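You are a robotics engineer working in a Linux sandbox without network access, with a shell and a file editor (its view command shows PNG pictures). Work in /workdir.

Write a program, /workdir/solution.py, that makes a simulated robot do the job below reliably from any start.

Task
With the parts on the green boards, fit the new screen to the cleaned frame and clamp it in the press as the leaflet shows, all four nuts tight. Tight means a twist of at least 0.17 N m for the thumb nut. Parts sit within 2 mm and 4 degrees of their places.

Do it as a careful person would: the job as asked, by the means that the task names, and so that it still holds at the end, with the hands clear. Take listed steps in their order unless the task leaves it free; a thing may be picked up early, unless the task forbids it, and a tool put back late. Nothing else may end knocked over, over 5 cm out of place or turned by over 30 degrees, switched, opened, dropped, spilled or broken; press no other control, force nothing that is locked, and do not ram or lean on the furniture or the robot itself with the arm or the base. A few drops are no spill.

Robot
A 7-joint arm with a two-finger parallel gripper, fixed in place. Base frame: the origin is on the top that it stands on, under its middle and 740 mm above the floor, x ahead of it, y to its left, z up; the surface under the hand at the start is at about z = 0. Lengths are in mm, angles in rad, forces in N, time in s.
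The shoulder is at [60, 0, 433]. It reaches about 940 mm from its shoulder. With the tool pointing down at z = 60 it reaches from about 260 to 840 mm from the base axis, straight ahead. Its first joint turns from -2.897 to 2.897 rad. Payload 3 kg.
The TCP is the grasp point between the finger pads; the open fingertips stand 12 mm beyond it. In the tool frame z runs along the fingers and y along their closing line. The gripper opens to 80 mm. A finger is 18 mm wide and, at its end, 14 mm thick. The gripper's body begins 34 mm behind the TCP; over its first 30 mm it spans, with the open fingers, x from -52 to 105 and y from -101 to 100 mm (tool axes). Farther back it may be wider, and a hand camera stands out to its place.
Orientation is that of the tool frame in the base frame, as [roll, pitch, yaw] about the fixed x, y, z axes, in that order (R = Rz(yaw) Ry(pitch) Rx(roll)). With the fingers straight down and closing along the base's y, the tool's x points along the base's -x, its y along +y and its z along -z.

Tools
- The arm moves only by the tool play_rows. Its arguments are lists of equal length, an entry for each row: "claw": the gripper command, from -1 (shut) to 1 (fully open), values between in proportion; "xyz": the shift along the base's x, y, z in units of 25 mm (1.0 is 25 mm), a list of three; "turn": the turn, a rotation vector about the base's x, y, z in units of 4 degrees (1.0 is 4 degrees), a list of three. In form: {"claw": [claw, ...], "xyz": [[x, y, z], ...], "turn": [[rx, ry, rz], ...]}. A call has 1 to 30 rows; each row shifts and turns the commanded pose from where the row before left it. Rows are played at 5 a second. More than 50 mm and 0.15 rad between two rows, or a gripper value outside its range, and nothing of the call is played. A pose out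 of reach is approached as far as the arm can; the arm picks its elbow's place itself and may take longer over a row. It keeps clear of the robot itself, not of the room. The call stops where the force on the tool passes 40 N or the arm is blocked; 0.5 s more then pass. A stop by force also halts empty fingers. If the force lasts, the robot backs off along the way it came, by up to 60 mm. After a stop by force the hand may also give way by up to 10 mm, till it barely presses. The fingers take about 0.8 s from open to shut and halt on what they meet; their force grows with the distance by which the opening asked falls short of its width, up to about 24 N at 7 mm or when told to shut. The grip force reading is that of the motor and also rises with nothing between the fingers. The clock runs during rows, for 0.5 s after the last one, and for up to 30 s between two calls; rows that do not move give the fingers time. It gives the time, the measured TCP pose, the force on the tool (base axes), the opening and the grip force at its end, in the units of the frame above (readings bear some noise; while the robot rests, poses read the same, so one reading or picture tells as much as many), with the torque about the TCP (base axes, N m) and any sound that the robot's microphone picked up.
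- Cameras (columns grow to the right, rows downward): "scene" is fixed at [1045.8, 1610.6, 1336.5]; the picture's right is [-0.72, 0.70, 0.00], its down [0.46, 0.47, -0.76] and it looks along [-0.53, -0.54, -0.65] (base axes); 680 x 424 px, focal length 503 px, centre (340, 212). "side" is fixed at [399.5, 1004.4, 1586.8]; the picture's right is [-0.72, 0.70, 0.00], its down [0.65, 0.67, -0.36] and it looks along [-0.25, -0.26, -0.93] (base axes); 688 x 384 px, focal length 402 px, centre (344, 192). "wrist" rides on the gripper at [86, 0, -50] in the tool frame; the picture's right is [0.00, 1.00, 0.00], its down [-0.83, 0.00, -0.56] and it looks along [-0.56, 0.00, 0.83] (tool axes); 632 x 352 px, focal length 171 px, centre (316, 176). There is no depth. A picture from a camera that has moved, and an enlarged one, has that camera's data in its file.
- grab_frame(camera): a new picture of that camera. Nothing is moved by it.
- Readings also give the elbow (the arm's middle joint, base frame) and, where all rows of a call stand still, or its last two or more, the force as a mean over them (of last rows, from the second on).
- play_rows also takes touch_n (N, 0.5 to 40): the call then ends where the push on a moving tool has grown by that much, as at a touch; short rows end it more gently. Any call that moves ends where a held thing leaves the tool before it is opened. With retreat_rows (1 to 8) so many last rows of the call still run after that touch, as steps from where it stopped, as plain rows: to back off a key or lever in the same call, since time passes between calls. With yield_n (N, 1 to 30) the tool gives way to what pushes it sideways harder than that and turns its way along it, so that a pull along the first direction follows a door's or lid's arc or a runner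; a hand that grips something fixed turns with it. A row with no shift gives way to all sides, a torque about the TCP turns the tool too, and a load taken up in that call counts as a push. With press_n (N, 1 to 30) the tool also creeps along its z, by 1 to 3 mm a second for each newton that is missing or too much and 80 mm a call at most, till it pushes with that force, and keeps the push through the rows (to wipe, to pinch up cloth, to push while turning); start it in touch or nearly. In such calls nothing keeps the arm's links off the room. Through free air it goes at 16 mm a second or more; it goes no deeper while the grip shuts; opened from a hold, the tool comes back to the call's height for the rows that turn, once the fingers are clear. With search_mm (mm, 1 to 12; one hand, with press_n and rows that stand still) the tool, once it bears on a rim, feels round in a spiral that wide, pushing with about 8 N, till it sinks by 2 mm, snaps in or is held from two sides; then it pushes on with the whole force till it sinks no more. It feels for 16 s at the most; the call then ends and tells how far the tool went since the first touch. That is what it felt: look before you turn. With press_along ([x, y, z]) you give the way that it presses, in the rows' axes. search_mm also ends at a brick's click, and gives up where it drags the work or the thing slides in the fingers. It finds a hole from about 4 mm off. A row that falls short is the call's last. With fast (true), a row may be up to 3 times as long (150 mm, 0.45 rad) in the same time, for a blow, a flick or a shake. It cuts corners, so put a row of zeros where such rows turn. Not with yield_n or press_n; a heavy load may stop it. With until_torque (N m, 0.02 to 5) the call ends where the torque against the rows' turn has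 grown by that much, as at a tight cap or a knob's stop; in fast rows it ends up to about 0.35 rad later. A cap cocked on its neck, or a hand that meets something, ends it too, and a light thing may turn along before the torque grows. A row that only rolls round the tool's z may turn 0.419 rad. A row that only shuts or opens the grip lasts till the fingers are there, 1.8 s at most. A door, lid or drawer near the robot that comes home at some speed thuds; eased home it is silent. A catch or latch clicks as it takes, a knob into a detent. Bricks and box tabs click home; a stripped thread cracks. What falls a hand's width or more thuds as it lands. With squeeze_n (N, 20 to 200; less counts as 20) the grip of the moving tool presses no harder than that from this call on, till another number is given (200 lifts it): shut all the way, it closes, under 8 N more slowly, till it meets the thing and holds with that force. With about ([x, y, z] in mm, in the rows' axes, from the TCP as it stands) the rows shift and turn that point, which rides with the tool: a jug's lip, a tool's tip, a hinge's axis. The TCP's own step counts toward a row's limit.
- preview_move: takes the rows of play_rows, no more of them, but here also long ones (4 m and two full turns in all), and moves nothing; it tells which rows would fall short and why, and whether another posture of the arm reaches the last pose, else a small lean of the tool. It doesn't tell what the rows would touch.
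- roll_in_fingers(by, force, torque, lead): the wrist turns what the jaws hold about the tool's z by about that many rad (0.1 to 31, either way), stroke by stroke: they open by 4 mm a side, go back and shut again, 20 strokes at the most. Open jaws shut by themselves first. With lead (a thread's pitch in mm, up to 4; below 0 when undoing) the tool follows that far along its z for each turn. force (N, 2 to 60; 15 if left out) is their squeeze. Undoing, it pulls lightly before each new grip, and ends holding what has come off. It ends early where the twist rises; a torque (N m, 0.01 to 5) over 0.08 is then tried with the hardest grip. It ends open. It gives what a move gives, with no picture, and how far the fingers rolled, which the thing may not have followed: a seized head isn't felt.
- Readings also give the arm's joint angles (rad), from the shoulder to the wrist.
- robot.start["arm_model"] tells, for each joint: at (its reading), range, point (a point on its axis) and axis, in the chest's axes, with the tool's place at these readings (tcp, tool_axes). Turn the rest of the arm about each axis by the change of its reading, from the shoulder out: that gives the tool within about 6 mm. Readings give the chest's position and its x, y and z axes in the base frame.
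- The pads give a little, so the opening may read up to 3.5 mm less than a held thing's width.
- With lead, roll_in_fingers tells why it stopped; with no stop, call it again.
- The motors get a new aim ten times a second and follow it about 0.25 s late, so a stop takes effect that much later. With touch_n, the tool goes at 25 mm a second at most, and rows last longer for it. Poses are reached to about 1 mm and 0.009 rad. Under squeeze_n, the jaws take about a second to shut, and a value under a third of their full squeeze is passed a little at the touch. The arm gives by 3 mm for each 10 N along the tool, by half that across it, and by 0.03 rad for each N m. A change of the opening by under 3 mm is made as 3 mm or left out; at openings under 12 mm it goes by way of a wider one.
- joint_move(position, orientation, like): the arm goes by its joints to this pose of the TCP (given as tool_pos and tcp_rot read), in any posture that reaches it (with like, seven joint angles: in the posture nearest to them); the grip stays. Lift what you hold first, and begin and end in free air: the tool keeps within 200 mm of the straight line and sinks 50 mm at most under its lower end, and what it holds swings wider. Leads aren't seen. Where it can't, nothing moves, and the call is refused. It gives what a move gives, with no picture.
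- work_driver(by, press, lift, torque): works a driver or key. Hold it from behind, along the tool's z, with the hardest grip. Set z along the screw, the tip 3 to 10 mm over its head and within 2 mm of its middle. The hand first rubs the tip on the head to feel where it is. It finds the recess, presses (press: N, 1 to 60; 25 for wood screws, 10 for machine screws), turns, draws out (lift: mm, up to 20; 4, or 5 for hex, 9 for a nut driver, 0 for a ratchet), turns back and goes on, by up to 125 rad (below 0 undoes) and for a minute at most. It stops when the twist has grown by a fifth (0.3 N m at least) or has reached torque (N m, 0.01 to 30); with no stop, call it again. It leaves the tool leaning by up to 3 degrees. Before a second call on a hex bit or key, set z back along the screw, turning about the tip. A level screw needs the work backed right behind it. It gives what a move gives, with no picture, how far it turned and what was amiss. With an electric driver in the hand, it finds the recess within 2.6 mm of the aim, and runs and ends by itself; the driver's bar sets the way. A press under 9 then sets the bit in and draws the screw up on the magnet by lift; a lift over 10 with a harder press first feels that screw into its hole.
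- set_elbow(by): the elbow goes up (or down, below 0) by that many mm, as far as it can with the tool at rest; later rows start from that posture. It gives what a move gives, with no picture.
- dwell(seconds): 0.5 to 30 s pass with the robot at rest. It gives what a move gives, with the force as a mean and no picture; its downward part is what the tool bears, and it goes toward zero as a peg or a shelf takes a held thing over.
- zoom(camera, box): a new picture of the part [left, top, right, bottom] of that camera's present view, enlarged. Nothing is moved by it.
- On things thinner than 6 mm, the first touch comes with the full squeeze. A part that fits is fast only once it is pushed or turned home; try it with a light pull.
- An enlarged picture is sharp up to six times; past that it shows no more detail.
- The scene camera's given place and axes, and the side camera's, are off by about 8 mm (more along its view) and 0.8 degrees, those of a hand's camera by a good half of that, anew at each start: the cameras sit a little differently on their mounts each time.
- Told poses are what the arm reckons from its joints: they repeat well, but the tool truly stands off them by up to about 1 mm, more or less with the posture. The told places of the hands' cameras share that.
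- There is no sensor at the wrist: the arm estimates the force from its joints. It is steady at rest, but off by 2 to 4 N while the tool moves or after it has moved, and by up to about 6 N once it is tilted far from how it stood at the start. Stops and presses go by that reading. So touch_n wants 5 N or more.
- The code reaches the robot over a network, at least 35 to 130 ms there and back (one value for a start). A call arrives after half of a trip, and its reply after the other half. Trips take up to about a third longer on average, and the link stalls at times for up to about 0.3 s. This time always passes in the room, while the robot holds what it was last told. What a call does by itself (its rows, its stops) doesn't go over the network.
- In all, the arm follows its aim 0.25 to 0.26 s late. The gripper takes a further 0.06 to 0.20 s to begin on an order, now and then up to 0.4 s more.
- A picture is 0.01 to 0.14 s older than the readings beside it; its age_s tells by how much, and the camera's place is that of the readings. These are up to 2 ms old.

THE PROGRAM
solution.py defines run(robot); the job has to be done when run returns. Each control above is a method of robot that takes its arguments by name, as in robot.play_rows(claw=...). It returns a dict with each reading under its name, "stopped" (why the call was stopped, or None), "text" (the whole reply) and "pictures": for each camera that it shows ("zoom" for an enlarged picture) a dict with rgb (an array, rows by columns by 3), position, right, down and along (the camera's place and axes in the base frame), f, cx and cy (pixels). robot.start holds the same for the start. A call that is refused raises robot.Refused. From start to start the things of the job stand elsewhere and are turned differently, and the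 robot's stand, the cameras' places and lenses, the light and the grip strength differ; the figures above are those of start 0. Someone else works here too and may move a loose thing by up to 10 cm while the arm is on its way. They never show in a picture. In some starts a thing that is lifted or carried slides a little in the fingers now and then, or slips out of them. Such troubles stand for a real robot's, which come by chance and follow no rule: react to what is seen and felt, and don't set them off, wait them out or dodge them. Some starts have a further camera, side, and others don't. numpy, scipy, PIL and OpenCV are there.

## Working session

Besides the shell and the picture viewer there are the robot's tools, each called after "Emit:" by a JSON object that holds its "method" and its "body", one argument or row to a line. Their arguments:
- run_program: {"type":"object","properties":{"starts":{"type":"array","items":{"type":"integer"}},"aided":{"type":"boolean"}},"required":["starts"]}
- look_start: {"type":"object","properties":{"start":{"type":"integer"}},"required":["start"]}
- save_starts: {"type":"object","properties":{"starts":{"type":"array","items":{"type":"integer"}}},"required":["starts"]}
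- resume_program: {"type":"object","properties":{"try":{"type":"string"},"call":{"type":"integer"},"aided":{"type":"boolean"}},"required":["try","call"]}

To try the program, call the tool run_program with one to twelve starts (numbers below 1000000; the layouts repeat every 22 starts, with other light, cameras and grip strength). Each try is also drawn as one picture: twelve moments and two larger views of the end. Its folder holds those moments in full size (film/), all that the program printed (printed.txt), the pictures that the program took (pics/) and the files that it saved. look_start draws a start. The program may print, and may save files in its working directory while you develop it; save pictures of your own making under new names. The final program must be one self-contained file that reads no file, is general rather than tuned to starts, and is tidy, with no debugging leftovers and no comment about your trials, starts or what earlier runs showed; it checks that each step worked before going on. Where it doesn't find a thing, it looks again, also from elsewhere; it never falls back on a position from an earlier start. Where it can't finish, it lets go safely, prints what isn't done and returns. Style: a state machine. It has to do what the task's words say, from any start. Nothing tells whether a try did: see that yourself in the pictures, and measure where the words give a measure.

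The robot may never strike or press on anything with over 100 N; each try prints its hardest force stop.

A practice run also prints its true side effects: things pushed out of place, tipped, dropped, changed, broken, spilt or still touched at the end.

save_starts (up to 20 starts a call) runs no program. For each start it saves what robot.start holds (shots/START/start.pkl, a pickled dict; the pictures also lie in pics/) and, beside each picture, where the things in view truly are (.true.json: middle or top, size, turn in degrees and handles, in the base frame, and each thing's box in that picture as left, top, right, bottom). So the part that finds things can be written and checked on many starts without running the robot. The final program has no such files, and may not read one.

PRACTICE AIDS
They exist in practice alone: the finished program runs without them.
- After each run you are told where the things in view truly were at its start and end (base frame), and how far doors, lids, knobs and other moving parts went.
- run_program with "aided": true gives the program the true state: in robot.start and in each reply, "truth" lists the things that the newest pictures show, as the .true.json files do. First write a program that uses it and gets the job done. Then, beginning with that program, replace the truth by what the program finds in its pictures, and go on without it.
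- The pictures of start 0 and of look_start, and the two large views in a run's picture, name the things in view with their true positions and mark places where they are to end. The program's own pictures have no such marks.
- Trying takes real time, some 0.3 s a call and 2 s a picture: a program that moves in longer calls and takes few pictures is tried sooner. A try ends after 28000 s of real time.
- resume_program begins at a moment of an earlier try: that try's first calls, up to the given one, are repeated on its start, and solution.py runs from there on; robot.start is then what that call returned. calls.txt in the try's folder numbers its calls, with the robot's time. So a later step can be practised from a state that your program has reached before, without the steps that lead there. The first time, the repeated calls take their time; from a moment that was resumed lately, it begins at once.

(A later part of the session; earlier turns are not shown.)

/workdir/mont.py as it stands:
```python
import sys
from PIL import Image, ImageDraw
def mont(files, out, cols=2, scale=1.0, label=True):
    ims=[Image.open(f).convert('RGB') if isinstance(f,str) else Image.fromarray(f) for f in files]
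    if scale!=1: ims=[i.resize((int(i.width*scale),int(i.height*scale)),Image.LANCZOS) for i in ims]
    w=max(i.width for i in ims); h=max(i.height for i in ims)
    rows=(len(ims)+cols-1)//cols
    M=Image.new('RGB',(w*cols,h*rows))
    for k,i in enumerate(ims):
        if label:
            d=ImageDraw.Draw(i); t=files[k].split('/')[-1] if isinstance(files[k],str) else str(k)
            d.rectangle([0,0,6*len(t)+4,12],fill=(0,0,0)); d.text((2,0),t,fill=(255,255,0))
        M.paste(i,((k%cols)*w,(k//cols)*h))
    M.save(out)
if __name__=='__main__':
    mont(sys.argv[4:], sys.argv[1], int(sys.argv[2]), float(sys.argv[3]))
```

```bash
cd /workdir; cat src/z_run.py
```

```text
# ----------------------------------------------------------------------------------------------
# The job, as a state machine. Each state is a method that gives the next one, or None at the end.
# ----------------------------------------------------------------------------------------------

class Job:
    TRIES = 16

    def __init__(self, robot):
        self.arm = Arm(robot)
        self.camera = Camera(self.arm)
        self.scout = Scout(self.arm, self.camera)
        self.finder, self.planner = Finder(self.scout), Planner(self.scout)
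        self.hands = Hands(self.scout, self.planner)
        self.in_the_way = None
        self.part = self.seat = self.where = self.points = self.grip = self.goal = None
        self.direct = self.refused = False
        self.barred, self.tries, self.tightened = [], 0, 0

    def run(self, state):
        """Goes from state to state. A fit that fails for want of anything to see is a trouble like any other."""
        while state is not None:
            try:
                state = state()
            except (Trouble, self.arm.robot.Refused, ValueError, IndexError) as trouble:
                print(f"Trouble: {trouble}")
                if isinstance(trouble, (ValueError, IndexError)): say(traceback.format_exc())  #D
                say('  in state', state.__name__)  #D
                state = None if state in (self.finish, self.give_up) else self.after(trouble)

    def after(self, trouble):
        """The state that deals with a trouble."""
        self.tries += 4 if isinstance(trouble, Blocked) else 3 if isinstance(trouble, OutOfReach) else 1
        if self.tries > self.TRIES:
            return self.give_up
        if isinstance(trouble, Dropped):
            return self.after_drop
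        return self.put_aside if self.arm.holding else self.back_off

    def map_bench(self):
        scout = self.scout
        for opening in (80, 30):
            self.arm.set_opening(opening)
            self.camera.look_at_fingers()
        self.arm.set_opening(80)
        scout.find_press()
        scout.survey_bench()
        scout.measure_press()
        say('press', scout.press[:3, 3], heading(scout.press[:3, 0]))  #D
        self.in_the_way = [PLATE] + self.finder.on_press()
        return self.next_step

    def next_step(self):
        """Clears the press, fits the parts in the leaflet's order, and goes round the nuts once more."""
        fitted = self.scout.fitted
        self.barred = []
        snapshot(self)  #D
        if self.in_the_way:
            self.part, self.seat = self.in_the_way[0], None
        elif len(fitted) < len(STEPS):
            self.part, anchor, position = STEPS[len(fitted)]
            self.seat = (self.scout.press if anchor is PRESS else self.scout.frame) @ shift(*position)
        elif self.tightened < len(STUDS):
            self.part, self.seat = fitted[self.tightened - len(STUDS)]
        else:
            return self.finish
        say('STEP', len(fitted), self.part.name, 'park' if self.seat is None else '')  #D
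        return self.locate

    def locate(self):
        if len(self.scout.fitted) == len(STEPS):
            self.where, self.points = self.seat, self.scout.low
            return self.tighten
        self.where, points = self.finder.find(self.part)
        self.scout.forget(self.part, self.where)
        self.points = np.vstack([points, self.scout.low, self.finder.left_points()])
        self.finder.left.append((self.part, self.where))
        if self.part is NUT and self.seat is not None and self.on_stud():
            return self.tighten
        leaning = tilt(self.where) > (60 if self.part is STOP else 20)
        return self.plan_aside if self.seat is None or leaning else self.plan_direct

    def on_stud(self):
        offset = (self.where - self.seat)[:3, 3]
        return np.hypot(*offset[:2]) < 2 and -2 < offset[2] < NUT.entry - 1 and tilt(self.where) < 8

    def seat_berth(self):
        poses = [(0, self.seat @ like) for like in self.part.like_turns()]
        return Berth(poses, self.seat[2, 3] + self.part.floor, self.scout.press_points(), self.part.drop, 18)

    def choose(self, options, berths):
        """Picks a grip and a goal that the arm can go to. Tells whether there is one."""
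        barred = list(self.barred)
        for _ in range(3):
            choice = self.planner.choose(options, self.where, self.points, berths, barred)
            if choice is None:
                return False
            self.grip, self.goal = choice
            tools = [self.where @ self.grip.hold, shift(z=5) @ self.goal @ self.grip.hold]
            if self.scout.can_visit(tools, HAND_BOXES + self.grip.fingers() + self.grip.load()):
                return True
            say('  cannot visit')  #D
            barred.append(tools[0])
        return False

    def plan_direct(self):
        berth, options = self.seat_berth(), grips(self.part, self.where)
        if self.part is NUT:
            options = [grip for grip in options if grip.coaxial()]
        self.direct = self.choose(options, lambda grip: berth)
        return self.pick if self.direct else self.plan_aside

    def free_spots(self, wish):
        """A few free places on the bench for the part in hand, well apart."""
        spots = []
        for spot in self.scout.free_spots(self.part, wish, self.finder.left_points()):
            if len(spots) < 15 and all(np.linalg.norm(difference(spot, other) * (1, 1, 1, 0, 0, 80)) > 70 for other in spots):
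                spots.append(spot)
        if tilt(self.where) > 40:
            spots.sort(key=lambda spot: sorted(self.planner.rightings(spot).values())[1] > 3)
        return spots[:5]

    def plan_aside(self):
        self.direct = False
        options = sum((kind(self.part, self.where) for kind in (grips, rough_grips, side_grips)), [])
        for spot in self.free_spots(self.where[:3, 3]):
            if self.choose(options, self.planner.bench_berths(self.where, spot)):
                say('  spot', place(inverse(self.scout.press), spot[:3, 3]), 'tilt %.0f' % tilt(self.goal))  #D
                return self.pick
        for _, self.goal in [] if self.seat is None else self.seat_berth().poses:
            if self.part.thin and in_place(self.part, self.where, self.goal):
                return self.press_home
        raise OutOfReach(f"there is no way to take hold of the {self.part.name}")

    def pick(self):
        part, grip, tool = self.part, self.grip, self.where @ self.grip.hold
        self.barred.append(tool)
        self.scout.travel(tool @ shift(z=-25), opening=grip.width + 2 * grip.gap)
        gauged = part.thin and tilt(self.where) < 12
        self.hands.look_again(part, self.where, 3.5 if gauged else 2.5)
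        if gauged:
            self.where = self.hands.gauge(grip, self.where, self.points)
        self.hands.reach_for(grip, self.where)
        self.hands.shut_on(grip, self.where)
        self.barred.pop()
        self.finder.left.pop()
        self.arm.rise(25, 10)
        return self.insert if self.direct else self.set_aside

    def set_aside(self):
        self.hands.set_down(self.grip, self.goal)
        self.hands.let_go()
        self.finder.left.append((self.part, self.goal))
        if self.seat is None:
            self.in_the_way.pop(0)
            if self.part.large:
                self.scout.survey_around(self.where[:3, 3])
            return self.next_step
        self.tries += 1
        return self.give_up if self.tries > self.TRIES else self.look_over_press if self.refused else self.locate

    def look_over_press(self):
        """Looks for what may have kept a part out of its place."""
        self.refused = False
        self.scout.survey_around(self.scout.press[:3, 3])
        self.in_the_way = self.finder.on_press()
        return self.next_step if self.in_the_way else self.locate

    def put_aside(self):
        """Finds a place on the bench for a part that couldn't be fitted."""
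        self.arm.rise(20, 10)
        self.direct = False
        for spot in self.free_spots(self.arm.tool[:3, 3]):
            berth = self.planner.bench_berths(self.where, spot)(self.grip)
            cost, self.goal = min(((cost + self.planner.awkwardness(self.grip, goal @ self.grip.hold, berth), goal)
                                   for cost, goal in berth.poses), key=lambda option: option[0])
            if cost < np.inf:
                return self.set_aside
        return self.give_up

    def insert(self):
        try:
            self.hands.insert(self.grip, self.goal, self.seat_berth())
        except Obstructed:
            self.refused = True
            raise
        self.finder.left.append((self.part, self.goal))
        if self.part is NUT:
            return self.run_down
        self.hands.let_go()
        return self.press_home if self.part.thin else self.check

    def press_home(self):
        if not self.hands.press_home(self.part, self.goal):
            raise Trouble(f"the {self.part.name} doesn't lie flush")
        return self.check

    def seize_nut(self):
        """Puts the open fingers round a nut that is on its stud."""
        self.goal, self.grip = self.seat, self.planner.twister(self.where)
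        self.scout.travel(self.where @ self.grip.hold @ shift(z=-25), opening=self.grip.width + 2 * self.grip.gap)
        self.hands.reach_for(self.grip, self.where)

    def run_down(self):
        if not self.arm.holding:
            self.seize_nut()
        self.hands.run_down()
        self.where = self.seat
        return self.tighten

    def tighten(self):
        self.seize_nut()
        say('  nut', [t['yaw'] for t in SPY.peek() if t['name'] == 'thumb nut' and np.hypot(*(t['centre'] - self.seat[:3, 3])[:2]) < 5])  #D
        tight = self.hands.wrench()
        say('  nut', [t['yaw'] for t in SPY.peek() if t['name'] == 'thumb nut' and np.hypot(*(t['centre'] - self.seat[:3, 3])[:2]) < 5])  #D
        if not tight:
            self.tries += 2
            return self.give_up if self.tries > self.TRIES else self.run_down
        if len(self.scout.fitted) < len(STEPS):
            return self.check
        self.tightened, self.tries = self.tightened + 1, 0
        return self.next_step

    def check(self):
        """Looks whether the part is in its seat."""
        where = self.finder.measure(self.part, self.goal)
        if where is None:
            raise Trouble(f"the {self.part.name} isn't seated")
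        if self.part is FRAME:
            self.scout.frame = upright(where)
            self.goal = self.scout.frame = self.hands.gauge_frame()
        self.finder.left.pop()
        self.scout.fitted.append((self.part, self.goal))
        self.tries = 0
        return self.next_step

    def after_drop(self):
        """Looks for a part that has slipped out, first in its seat if it was over that."""
        below = self.arm.tool @ inverse(self.grip.hold)
        over_seat = self.direct and np.hypot(*(below - self.goal)[:2, 3]) < 8
        if over_seat:
            self.finder.left.append((self.part, self.goal))
        else:
            self.finder.lose(self.part, below[:3, 3])
        self.arm.play([np.zeros(6)] * 4)
        self.arm.rise(20, 10)
        self.arm.set_opening(40)
        if over_seat and self.part is not NUT and self.finder.measure(self.part, self.goal) is not None:
            return self.press_home if self.part.thin else self.check
        return self.locate

    def back_off(self):
        """Frees the fingers and goes up, to try again."""
        arm = self.arm
        if arm.claw == -1 and arm.opening > 2:
            arm.set_opening(arm.opening + 8)
        if arm.tool[2, 3] < 90:
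            arm.move(arm.tool @ shift(z=-20), stride=10)
        return self.map_bench if self.in_the_way is None else self.locate

    def finish(self):
        print("The screen is fitted and clamped.")
        self.arm.rise(60)

    def give_up(self):
        """Tells what is left to do, lowers what the hand holds until it lands, and draws back."""
        arm = self.arm
        undone = [f"the {part.name}" for part, _, _ in STEPS[len(self.scout.fitted):]]
        print("Not done:", ", ".join(undone + ["the last tightening of the nuts"]))
        if arm.holding:
            arm.feel(shift(z=-lowest(arm.tool, self.grip.load())) @ arm.tool, 3, 6)
            arm.set_opening(arm.opening + 8)
        arm.rise(max(130 - arm.tool[2, 3], 0))


def run(robot):
    job = Job(robot)
    job.run(job.map_bench)
```

```bash
cd /workdir; cat src/k_grips.py; cat t3.py; cat t.py
```

```text
# ----------------------------------------------------------------------------------------------
# Grips: how a part may be held so that it can be both taken up and set down.
# ----------------------------------------------------------------------------------------------

PLAY = 1.8


class Grip:
    """A way to hold a part: hold is the tool's pose in the part's frame, and gap is how far from
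    the part the open fingers are."""

    def __init__(self, part, hold, width, gap, cost):
        self.part, self.hold, self.width, self.gap, self.cost = part, hold, width, gap, cost

    def load(self):
        """The part's box in the tool's frame."""
        return [self.part.box(inverse(self.hold))]

    def coaxial(self):
        return self.hold[2, 2] < -0.999 and np.hypot(*self.hold[:2, 3]) < 0.5

    def fingers(self, gap=None):
        """The room that the fingers take as they shut on the part from a gap away, or let it go."""
        shut, opened = finger_boxes(self.width + 1), finger_boxes(self.width + 2 * (gap or self.gap))
        return [(pose((a + b)[:3, 3] / 2), half + abs(a - b)[:3, 3] / 2) for (a, half), (b, _) in zip(shut, opened)]


def pad_places(part, breadth, pitch):
    """Places of the TCP beside a face of a part, for a hand pitched against it, with their costs.
    A round part touches along a line, which has to lie well inside the pads."""
    bottom, top = part.body[2:]
    half, margin = (0.5, 2) if part.round else (breadth / 2, 0)
    face = grid(np.linspace(-half, half, 41), np.linspace(bottom, top, 21))[..., [0, 2, 1]].reshape(-1, 3)
    face = place(turn(Y, -180 - pitch), face)
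    wanted = min(2 * half, 18) * min(part.bite - margin, top - bottom) / (2 * half * (top - bottom))
    offsets = (0, 10, -10, 20, -20, 32, -32) if half > 40 else (0, 2, -2, 4, -4, 6.5, -6.5)
    for offset in face[:, 0].mean() + np.array(offsets):
        beside = face[abs(face[:, 0] - offset) <= 9 - margin / 2]
        for bite in part.bite * np.array([0.6, 0.8, 1, 1.25, 1.6]):
            depth = beside[:, 2].min(initial=1e3) + bite - TIP
            covered = beside[(beside[:, 2] < depth + TIP - margin) & (beside[:, 2] > depth - 6.5)]
            share = len(covered) / len(face) / wanted
            if share > (0.5 if part.round else 0.25):
                aside = abs(covered[:, 0].mean() - face[:, 0].mean()) / (15 if half > 40 else 3)
                cost = 2.5 * abs(np.log(share)) + 0.5 * abs(np.log(bite / part.bite)) + aside
                yield (offset, 0, depth), cost + abs(covered[:, 0].mean() - offset) / 6


def grips(part, where):
    """All ways to hold a part from above."""
    found = []
    yaws = (0, 180) if part.large else (0, 90, 180, 270)
    if part.round:
        yaws = heading(where[2, :2]) + np.arange(0, 360, 15)
    places = {}
    for yaw in yaws:
        faced = where @ turn(Z, yaw)
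        roll, plumb = abs(90 - angle(faced[:3, 1], Z)), np.degrees(np.arctan2(faced[2, 0], faced[2, 2]))
        breadth, width = part.body[:2] if round(yaw) % 180 == 0 else part.body[1::-1]
        pitches = (0, 8, -8, 16, -16, 26, -26, 35, -35, 44, -44, 52, -52)[:13 if part.round else 7 if part.large else 9]
        for pitch in pitches if abs(plumb) < 12 else np.arange(-180, 180, 7.5):
            lean = wrap(pitch - plumb)
            if roll < 28 and -42 < lean < 56:
                if (breadth, pitch) not in places:
                    places[breadth, pitch] = list(pad_places(part, breadth, pitch))
                for position, cost in places[breadth, pitch]:
                    hold = tool_down(yaw, pitch) @ shift(*position)
                    cost += (abs(lean) + 2 * roll) / 25
                    if part is not PLATE or lowest(hold, finger_boxes(width)) > PLATE.floor + 0.5:
                        found += [Grip(part, hold, width, 4, cost), Grip(part, hold, width, 2, cost + 1)]
    return found


def rough_grips(part, where):
    """Ways to seize a small level part askew, so that it turns as the fingers shut."""
    found = []
    if part.folds and not part.large and tilt(where) < 12:
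        yaws = [yaw for yaw in range(0, 360, 15) if yaw % 90 and (part is not STOP or abs(wrap(yaw, 90)) < 20
                                                                  or abs(wrap(yaw, 180)) > 55)]
        for pitch in (0, 16, -16, 26, -26):
            for yaw, (position, cost) in itertools.product(yaws, pad_places(part, min(part.body[:2]), pitch)):
                width = np.ptp(place(turn(Z, -yaw), part.points)[:, 1])
                cost += 4 + abs(wrap(yaw, 90)) / 20 + abs(pitch) / 25
                found.append(Grip(part, tool_down(yaw, pitch) @ shift(*position), width, 2, cost))
    return found


def side_grips(part, where):
    """Ways to hold a small part that lies on its side by its top and its bottom, to carry it as it lies."""
    found = []
    if not part.large and not part.tiny and abs(tilt(where) - 90) < 25:
        bottom, top = part.body[2] if part is STOP else part.low[2], part.body[3]
        tips = shift(*place(where, (0, 0, (bottom + top) / 2)) - 0.1 * part.body[0] * Z)
        for yaw, pitch, aside in itertools.product((90, -90), (0, 16, -16, 30, -30), (0, 3, -3, 6, -6)):
            tool = tips @ tool_down(heading(where[:3, 2]) + yaw, pitch) @ shift(aside, 0, -TIP)
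            cost = 4 + abs(pitch) / 25 + abs(aside) / 3
            found += [Grip(part, inverse(where) @ tool, top - bottom, gap, cost - gap / 2) for gap in (4, 2)]
    return found


def crowding(tool, boxes, points, margin):
    """How much points get in the way of boxes of the tool's frame."""
    local = place(inverse(tool), points[points[:, 2] > lowest(tool, boxes) - margin])
    return np.clip(1 - distance_to(local, boxes) / margin, 0, 2).sum()


class Berth:
    """Where a part is to be set down: the poses that will do with their costs, the level on which
    the fingers would land, the points that they must keep clear of, how far the part may drop, and
    how far the hand may lean."""

    def __init__(self, poses, floor, points, drop, lean):
        self.poses, self.floor, self.drop, self.lean = poses, floor, drop, lean
        self.points = near(points, poses[0][1][:3, 3], 75)


def attitudes(grip, where):
    """How a held part may be let go on the bench: the tilt at which it comes to rest, how far it
    has to topple for that, and its turn."""
    part, axis = grip.part, grip.hold[:3, 1]
    if abs(axis[2]) > 0.7:
        return [(90, 0, pose(axes=where[:3, :3]))]
    side = np.sign(np.cross(Z, where[:3, 2]) @ where[:3, :3] @ axis + 1e-9)
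    rests = part.rests[1:] if part is STOP and tilt(where) > 20 else part.rests
    steepest = {0: 45 if part.tiny else 18, 50: 0, 90: 9 if part.tiny else 18}
    return [(rest, beyond, turn(axis, side * (rest + beyond))) for rest in rests for beyond in range(0, steepest[rest] + 1, 9)
            if rest + beyond <= tilt(where) + 4 * (not beyond)] or [(0, 0, np.eye(4))]


class Planner:
    """Chooses grips."""

    def __init__(self, scout):
        self.scout, self.chain = scout, scout.arm.chain
        self.stretches = {}

    def stretch(self, tool):
        """How awkward it is for the arm to come down to about a pose; inf if it can't."""
        key = tuple(np.round(np.r_[tool[:3, 3] / 15, 30 * tool[:3, 0], 30 * tool[:3, 2]]))
        if key not in self.stretches:
            low = self.chain.solve(tool)
            high = None if low is None else self.chain.solve(shift(z=50) @ tool)
            wrist = np.inf if high is None else max(abs(low[4]), abs(high[4]))
            self.stretches[key] = 2 * max(wrist - 1, 0) + self.chain.twist_cost(tool) / 2
        return self.stretches[key]

    def strain(self, tool, points):
        """How awkward a pose is for the hand's body and for the arm; inf if it can't be taken."""
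        if lowest(tool, HAND_BOXES) < 7 or self.stretch(tool) == np.inf:
            return np.inf
        tall = near(self.scout.tall, tool[:3, 3], 330)
        room = clearance(shift(z=30) @ tool, HAND_BOXES, tall, 16)
        if room < 8 or clearance(tool, HAND_BOXES, tall, 6) < 6:
            return np.inf
        crowded = crowding(tool, HAND_BOXES, points, 6)
        return np.inf if crowded > 12 else crowded / 4 + (16 - room) / 6 + self.stretch(tool)

    def shortfall(self, grip, tool, berth):
        """How far above its berth a part is when the fingers can go no lower."""
        fingers = grip.fingers(PLAY)
        least = max(berth.floor + 0.3 - lowest(tool, fingers), 0)
        for rise in np.arange(least, berth.drop + 0.01, 0.5):
            if clearance(shift(z=rise) @ tool, fingers, berth.points, 0.3) >= 0.3:
                return rise
        return np.inf

    def choose(self, options, where, points, berths, barred=()):
        """The best of some grips on a part amid points, and the pose in which to set it down; None if
        there is none. berths gives the berth for a grip. Tool poses like the barred ones are avoided."""
        if not options:
            return None
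        part = options[0].part
        bottom = place(where, part.points)[:, 2].min()
        floor = max(bottom, 0) + 0.6 if bottom < 8 else bottom - 2
        points = near(points, where[:3, 3], 160)
        points = points[(distance_to(points, [part.box(where)]) > 2.5) & (points[:, 2] > min(bottom, 5) + 2)]
        solid_points = near(self.scout.press_points(), where[:3, 3], 160)
        close, solid_close = (near(cloud, where[:3, 3], 75) for cloud in (points, solid_points))
        best, choice, known = np.inf, None, {}
        for grip in sorted(options, key=lambda grip: grip.cost):
            if grip.cost >= best:
                break
            tool, fingers = where @ grip.hold, grip.fingers()
            if lowest(tool, fingers) < floor or clearance(tool, fingers, solid_close, 0.3) < 0.3:
                continue
            cost = grip.cost + min(crowding(tool, fingers, close, 1.5) / 4, 8)
            cost += 3 * sum(abs(tool[:3, 1] @ other[:3, 1]) > 0.9 for other in barred)
            cost += 3 * sum(abs(difference(tool, other)[3:]).max() < 0.1 for other in barred)
            cost += self.strain(tool, np.vstack([points, solid_points])) if cost < best else 0
            eye = place(tool @ shift(z=-25), self.scout.camera.mount[:3, 3])
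            berth = berths(grip) if cost < best and self.scout.in_sight(where[:3, 3], eye, 5) else None
            for extra, goal in berth.poses if berth else ():
                key = np.round(goal @ grip.hold, 2).tobytes() + bytes([int(grip.width)])
                if key not in known and cost + extra < best:
                    known[key] = self.awkwardness(grip, goal @ grip.hold, berth)
                if cost + extra + known.get(key, np.inf) < best:
                    best, choice = cost + extra + known[key], (grip, goal)
        if choice: say('plan', part.name, 'cost %.1f' % best, 'w', choice[0].width, 'gap', choice[0].gap, choice[0].hold[:3, 3], 'lean %.0f %.0f' % tuple(angle((w @ choice[0].hold)[:3, 2], -Z) for w in (where, choice[1])))  #D
        return choice

    def resting(self, grip, where, points):
        """The pose in which the shut fingers rest on a part and on nothing else, upright if there is room."""
        sides = (np.arange(-size, size + 1) / 2 for size in grip.part.body[:2])
        face = place(where, grid(*sides, grip.part.high[2]).reshape(-1, 3))
        leaning = where @ grip.hold
        plumb = shift(*place(leaning, (0, 0, TIP))) @ tool_down(heading(leaning[:3, 1]) - 90)
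        solid_points, points = (near(cloud, where[:3, 3], 160) for cloud in (self.scout.press_points(), points))
        points = points[distance_to(points, [grip.part.box(where)]) > 2.5]
        options = []
        for tool, x, y in itertools.product((plumb, leaning), (0, 6, -6), (0, 10, -10)):
            cost = 3 * (tool is leaning) + np.hypot(x, y) / 6
            local = place(inverse(tool @ shift(x, y)), face)
            under = local[(abs(local[:, :2]) < (9, 14)).all(1), 2]
            tool = tool @ shift(x, y, under.min(initial=50) - TIP)
            cost += 100 * (len(under) < 16) + 50 * (clearance(tool, finger_boxes(0), solid_points, 1) < 1)
            cost += crowding(tool, finger_boxes(0), points, 1) / 4 + self.strain(tool, np.vstack([points, solid_points]))
            options.append((cost, tool))
        return min(options, key=lambda option: option[0])[1]

    def rightings(self, spot):
        """For each way that a part on its side may point at a spot, how awkward it is to lean the hand over it."""
        points = near(np.vstack([self.scout.low, self.scout.press_points()]), spot[:3, 3], 160)
        return {yaw: min(2 * self.strain(spot @ shift(z=16) @ tool_down(yaw, 45), points), 10) for yaw in range(0, 360, 45)}

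    def bench_berths(self, where, spot):
        """For each grip, a berth on the bench in which a part that lies anyhow is as nearly upright as
        may be. One that stays on its side has to lie so that the hand can lean over to right it."""
        rightings = self.rightings(spot)

        def berth(grip):
            part, poses = grip.part, []
            for rest, beyond, attitude in attitudes(grip, where):
                attitude = turn(Z, -heading(attitude[:3, 2]) if rest else 0) @ attitude
                landed = shift(z=-place(attitude, part.points)[:, 2].min()) @ attitude
                cost = (rest + beyond / 2 + landed[2, 3]) / 4
                poses += [(cost + (rightings[yaw] if rest else 0), spot @ turn(Z, yaw) @ landed)
                          for yaw in range(0, 360, 180 if part.large else 45)]
            poses.sort(key=lambda option: option[0])
            return Berth(poses, spot[2, 3] + 0.3, np.zeros((0, 3)), 4 if part.tiny else 1.5, 60)

        return berth

    def twister(self, where):
        """An upright grip on a nut that is on its stud, with the wrist wound back for a stroke."""
        yaw = heading(where[:3, 3] - self.chain.shoulder) + 105 - heading(where[:3, 0])
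        return Grip(NUT, tool_down(yaw) @ shift(z=NUT.bite - NUT.body[3] - TIP), NUT.body[1], 4, 0)

    def awkwardness(self, grip, tool, berth):
        lean = angle(tool[:3, 2], -Z)
        rise = self.shortfall(grip, tool, berth) if lean < berth.lean else np.inf
        if rise == np.inf:
            return rise
        points = np.vstack([near(self.scout.low, tool[:3, 3], 160), berth.points])
        return lean / 15 + 2 * rise / max(berth.drop, 1) + self.strain(shift(z=rise) @ tool, points)
exec(open('off.py').read())
def attempt(run,call,part,li,park=False):
    job,L=offline(run,call); e=L[li]; V=views(e); job.part=part; job.where=where=e['where']; job.scout.forget(part,where)
    job.points=np.vstack([cloud(V),job.scout.low]); job.finder.left.append((part,where))
    st=[s for s in STEPS if s[0] is part][0]; job.seat=None if park else (job.scout.press if st[1] is PRESS else job.scout.frame)@shift(*st[2])
    t=time.time()
    try:
        s=job.plan_aside() if park else job.plan_direct()
        if s==job.plan_aside: s=job.plan_aside()
        T=where@job.grip.hold; print(run,s.__name__,'direct',job.direct,'polar',job.arm.chain.polar(T)[:4],'z',T[:3,2]*100,'clear',[clearance(shift(z=r)@T,HAND_BOXES,job.scout.tall,30) for r in (0,30)], 'low', lowest(job.grip.hold,job.grip.fingers()))
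    except Trouble as x: print(run,x)
    print('%.0f s'%(time.time()-t)); return job
if __name__=='__main__':
    attempt('048_start20',61,PLATE,1,True); attempt('048_start56',99,STOP,8)
exec(open('off.py').read())
import collections
def why(job, part, where, points, options):
    P=job.planner; sc=job.scout
    bottom = place(where, part.points)[:, 2].min()
    floor = max(bottom, 0) + 0.6 if bottom < 8 else bottom - 2
    points = near(points, where[:3, 3], 160)
    points = points[(distance_to(points, [part.box(where)]) > 2.5) & (points[:, 2] > min(bottom, 5) + 2)]
    solid = near(sc.press_points(), where[:3, 3], 160)
    C=collections.Counter(); ok=[]
    for g in options:
        tool,f=where@g.hold,g.fingers()
        if lowest(tool,f)<floor: C['floor']+=1; continue
        if clearance(tool,f,solid,.3)<.3: C['solid']+=1; continue
        if lowest(tool,HAND_BOXES)<7: C['handlow']+=1; continue
        if P.stretch(tool)==np.inf: C['reach']+=1; continue
        tall=near(sc.tall,tool[:3,3],330)
        cl=[clearance(shift(z=r)@tool,HAND_BOXES,tall,20) for r in (0,30)]
        if cl[0]<6 or cl[1]<8: C['tall']+=1; ok.append(('tall',g,cl)); continue
        s=P.strain(tool,np.vstack([points,solid]))
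        if s==np.inf: C['crowd']+=1; continue
        eye = place(tool @ shift(z=-25), sc.camera.mount[:3, 3])
        if not sc.in_sight(where[:3,3],eye,5): C['sight']+=1; ok.append(('sight',g,s)); continue
        C['ok']+=1; ok.append(('ok',g,s))
    print(C); return ok
if __name__=='__main__':
  for run,call,part,li in (('048_start20',61,PLATE,1),('048_start56',99,STOP,8)):
    job,L=offline(run,call); e=L[li]; V=views(e); where=e['where']; pts=np.vstack([cloud(V),job.scout.low])
    print(run,e['tag'],where[:3,3],place(inverse(job.scout.press),where[:3,3]), where[:3,2]*100)
    t=time.time(); ok=why(job,part,where,pts,grips(part,where)+rough_grips(part,where)); print(time.time()-t)
    for k in ('ok','sight','tall'):
        for _,g,s in sorted([o for o in ok if o[0]==k],key=lambda o:(o[1].cost if k!='tall' else -min(o[2])))[:6]:
            T=where@g.hold; print(k,'%.1f'%g.cost,np.round(s,1),'lean %.0f'%angle(T[:3,2],-Z),job.arm.chain.polar(T)[:4], T[:3,2]*100)
```

```bash
cd /workdir; cat off.py; cat q2.py; cat S; cat crop.py; ./S 051_start116 0 1000 | tail -50
```

```text
import glob,pickle,time,os,sys,re
for _f in sorted(glob.glob('/workdir/src/[a-z]_*.py')): exec(compile(open(_f).read(),_f,'exec'))
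exec(compile(open('/workdir/devtail.py').read(),'devtail.py','exec'))
_d=open('/workdir/dev.py').read(); exec(_d[_d.index('def toolpose'):_d.index('def unpack')])
from mont import mont
print=_print; say=_print
def snapshot(j): pass
def keep(*a,**k): pass
def views(e): return [unpack(d) for d in e['views']]
def u8(v): return np.clip(v.image.balanced(),0,255).astype("u1")
def put(e): pass
class Fake:
    class Refused(Exception): pass
    def __init__(s,start): s.start=start; s.n=0
    def preview_move(s,**k): return {'text':''}
def offline(run,call=None):
    global SPY
    L=load(run); st=L.get('start') or pickle.load(open(f"/workdir/shots/{run.split('start')[1]}/start.pkl",'rb'))
    SPY=Fake(st); job=Job(SPY)
    if call: restore(job,run,call)
    return job,L['log']
def cloud(V): return thinned(agreed(relief(V, np.arange(-4, 50, 1.0), 2), 1.5), 1.5)
exec(open('off.py').read())
for run in sys.argv[1:]:
    L=load(run,('hand pad','check pad'))['log']
    es=[e for e in L if e['tag']=='hand pad']
    if not es: continue
    e=es[-1]; v=views(e)[0]; held=inverse(e['hold']); local=v.within(v.tool); boxes=finger_boxes(e['opening'],9.2); out=[]
    c=[e for e in L if e['tag']=='check pad'][-1]; w,sh=max((fit(PAD.model,c['seat']@shift(x),views(c),(2,1.5,1,.8,.6),(3,3,3,.1,.1,.1)) for x in (-3,-1.5,0,1.5,3)),key=lambda r:r[1])
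    used=difference(inverse(v.tool)@e['where'],held)
    for wd,ln in ((52,126),(51,126),(50,126),(49,126),(48,126)):
        M=solid(rectangle(ln, wd, 6), -2.4, 3.2, 4, RED)
        s,sh2=max((fit(M,shift(x,0,z)@held,[local],(2,1.5,1,.8,.6,.4),(3,.5,3,.05,.2,.02),boxes) for x,z in ((0,0),(-1.5,2),(1.5,0),(-1.5,0))),key=lambda r:r[1])
        d=difference(s,held); out.append('%d: %.1f %.1f %.2f'%(wd,d[0],d[2],sh2))
    print(run,'open',e['opening'],'used',used[[0,2]],'|',' | '.join(out),'| check',difference(inverse(c['seat'])@w,np.eye(4))[:3],'%.2f'%sh, 'flip' if held[0,0]*1<0 else '')
#!/bin/bash
awk -v a=${2:-0} -v b=${3:-99999} '$1>=a && $1<=b' /workdir/runs/$1/said.txt | grep -E "${4:-.}" | cut -c1-${W:-160}
exec(open('off.py').read())
# crop.py run:idx[:view] ... ; R=radius mm ; M=1 draws the model
ims=[]; R=float(os.environ.get('R',16))
for a in sys.argv[1:]:
    a=a.split(':'); e=load(a[0])['log'][int(a[1])]; part=PN.get(e['tag'].split(' ',1)[-1])
    w=load(a[0])['log'][int(a[3])]['where'] if len(a)>3 else e['where']
    for v in (views(e) if len(a)<3 or a[2]=='' else [views(e)[int(a[2])]]):
        c=v.project(w[:3,3]); r=R*v.scale(w[:3,3]); k=130/r
        M=np.array([[k,0,130-k*c[0]],[0,k,130-k*c[1]]]); im=cv2.warpAffine(u8(v),M,(260,260),flags=cv2.INTER_CUBIC)
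        if os.environ.get('M') and part:
            for u in v.project(part.model.at(w).seen_from(v.eye)[0][:,POINT]): cv2.circle(im,tuple(int(x) for x in (M@np.r_[u,1])*16),12,(255,0,255),-1,cv2.LINE_AA,4)
        cv2.putText(im,f"{a[1]} {e['tag']}",(3,14),0,.45,(255,0,255),1); ims.append(im)
mont(ims,'v/a.png',int(os.environ.get('C',5)),1,label=False)
 216 L15    shut 59.2 [-0.3  0.1 -0.1] [ 0.1  1.9 -0.2]
 221 L15    slide [-0.0 -0.0 -0.8  0.1  0.1 -0.0] [119 119   5]
 221 L15    hand [-0.4  0.0  0.3 -0.0  0.2 -0.1] share 0.71 
 231 L16    above [-0.1 -0.2 11.3 -0.1  0.3  0.1] least 0.0
 232 L16    down False [-0.4 -0.4 -0.2  0.3  0.0  0.2] [1.2 1.1 3.2]
 242 L16  check frame [-0.6 -0.0  0.3  0.1  0.0 -0.2] belief 0.80 
 248 L17    thumb (50, 16.5) -1.21
 255 L17    thumb (-50, -16.5) -1.41
 256 L17  STEP 3 fingerprint reader 
 256 L17  leads fingerprint reader [0.74, 0.18, 0.17, 0.17, 0.15, 0.15]
 264 L17  examine fingerprint reader [353.6 235.3   3.8] -> [356.1 232.6   3.1] tilt 0 belief 0.67 
 264 L18  plan fingerprint reader cost 5.0 w 11 gap 4 [-0.0 -0.0 12.6] lean 0 0
 266 L18    unwound [ 0.8 -0.1  0.1  2.7  0.0  0.5 -2.0]
 271 L18    pre [-0.5 -0.0  0.1] belief 0.61 
 276 L19    gauge -0.68 lean 0 
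 279 L19    pre [-1.7  0.7 -0.1] belief 0.45 
 281 L20    at [-0.1 -0.3 -0.2] [0.1 1.0 1.4]
 282 L20    shut 9.9 [-0.1 -0.3 -0.2] [0.1 1.0 1.4]
 285 L20    STOP play_rows stopped in row 7: the held thing left the tool; the commanded pose is now the measured one
 285 L20  >> Trouble: the part has left the fingers
 285 L20    in state insert
 295 L20  check fingerprint reader [-0.0 -0.8  0.6  0.0 -0.0 -0.0] belief 0.09 
 302 L21  check fingerprint reader [ 0.7  0.3  0.7  0.0 -0.0  0.0] belief 0.11 
 309 L22  examine fingerprint reader [569.3 223.4  17.5] -> [571.7 226.6  15.0] tilt 90 belief 0.22 
 328 L24  around [569.3 223.4   0.0] 9
 328 L24  leads fingerprint reader [0.48, 0.22, 0.26, 0.18, 0.17, 0.17, 0.15]
 335 L24  examine fingerprint reader [467.2 321.4   5.0] -> [464.4 321.4   3.1] tilt 176 belief 0.35 
 342 L25  examine fingerprint reader [464.4 321.4   3.1] -> [464.2 321.5   3.9] tilt 175 belief 0.33 
 360 L27  around [467.2 321.4   0.0] 9
 360 L27  leads fingerprint reader [0.52, 0.26, 0.22, 0.18, 0.17, 0.17, 0.15]
 367 L27  examine fingerprint reader [467.1 322.7   1.5] -> [463.8 321.3   4.1] tilt 175 belief 0.40 
 374 L28  examine fingerprint reader [463.8 321.3   4.1] -> [464.7 320.9   3.9] tilt 177 belief 0.52 
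 374 L29  >> Trouble: there is no way to take hold of the fingerprint reader
 374 L29    in state plan_aside
 381 L29  examine fingerprint reader [464.7 320.9   3.9] -> [464.5 320.8   3.6] tilt 178 belief 0.51 
 381 L30  >> Trouble: there is no way to take hold of the fingerprint reader
 381 L30    in state plan_aside
 388 L30  examine fingerprint reader [464.5 320.8   3.6] -> [465.0 320.8   3.0] tilt 177 belief 0.49 
 388 L31  >> Trouble: there is no way to take hold of the fingerprint reader
 388 L31    in state plan_aside
 395 L31  examine fingerprint reader [465.0 320.8   3.0] -> [464.8 321.3   3.4] tilt 178 belief 0.50 
 395 L32  >> Trouble: there is no way to take hold of the fingerprint reader
 395 L32    in state plan_aside
 402 L32  examine fingerprint reader [464.8 321.3   3.4] -> [464.3 320.8   4.0] tilt 178 belief 0.50 
 402 L33  >> Trouble: there is no way to take hold of the fingerprint reader
 402 L33    in state plan_aside
 409 L33  examine fingerprint reader [464.3 320.8   4.0] -> [465.0 321.0   3.0] tilt 177 belief 0.50 
 409 L34  >> Trouble: there is no way to take hold of the fingerprint reader
 409 L34    in state plan_aside
 409 L34  >> Not done: the fingerprint reader, the earpiece, the selfie camera, the screen, the pad, the sleeve, the sleeve, the sleeve, the sleeve, the plate, 
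```

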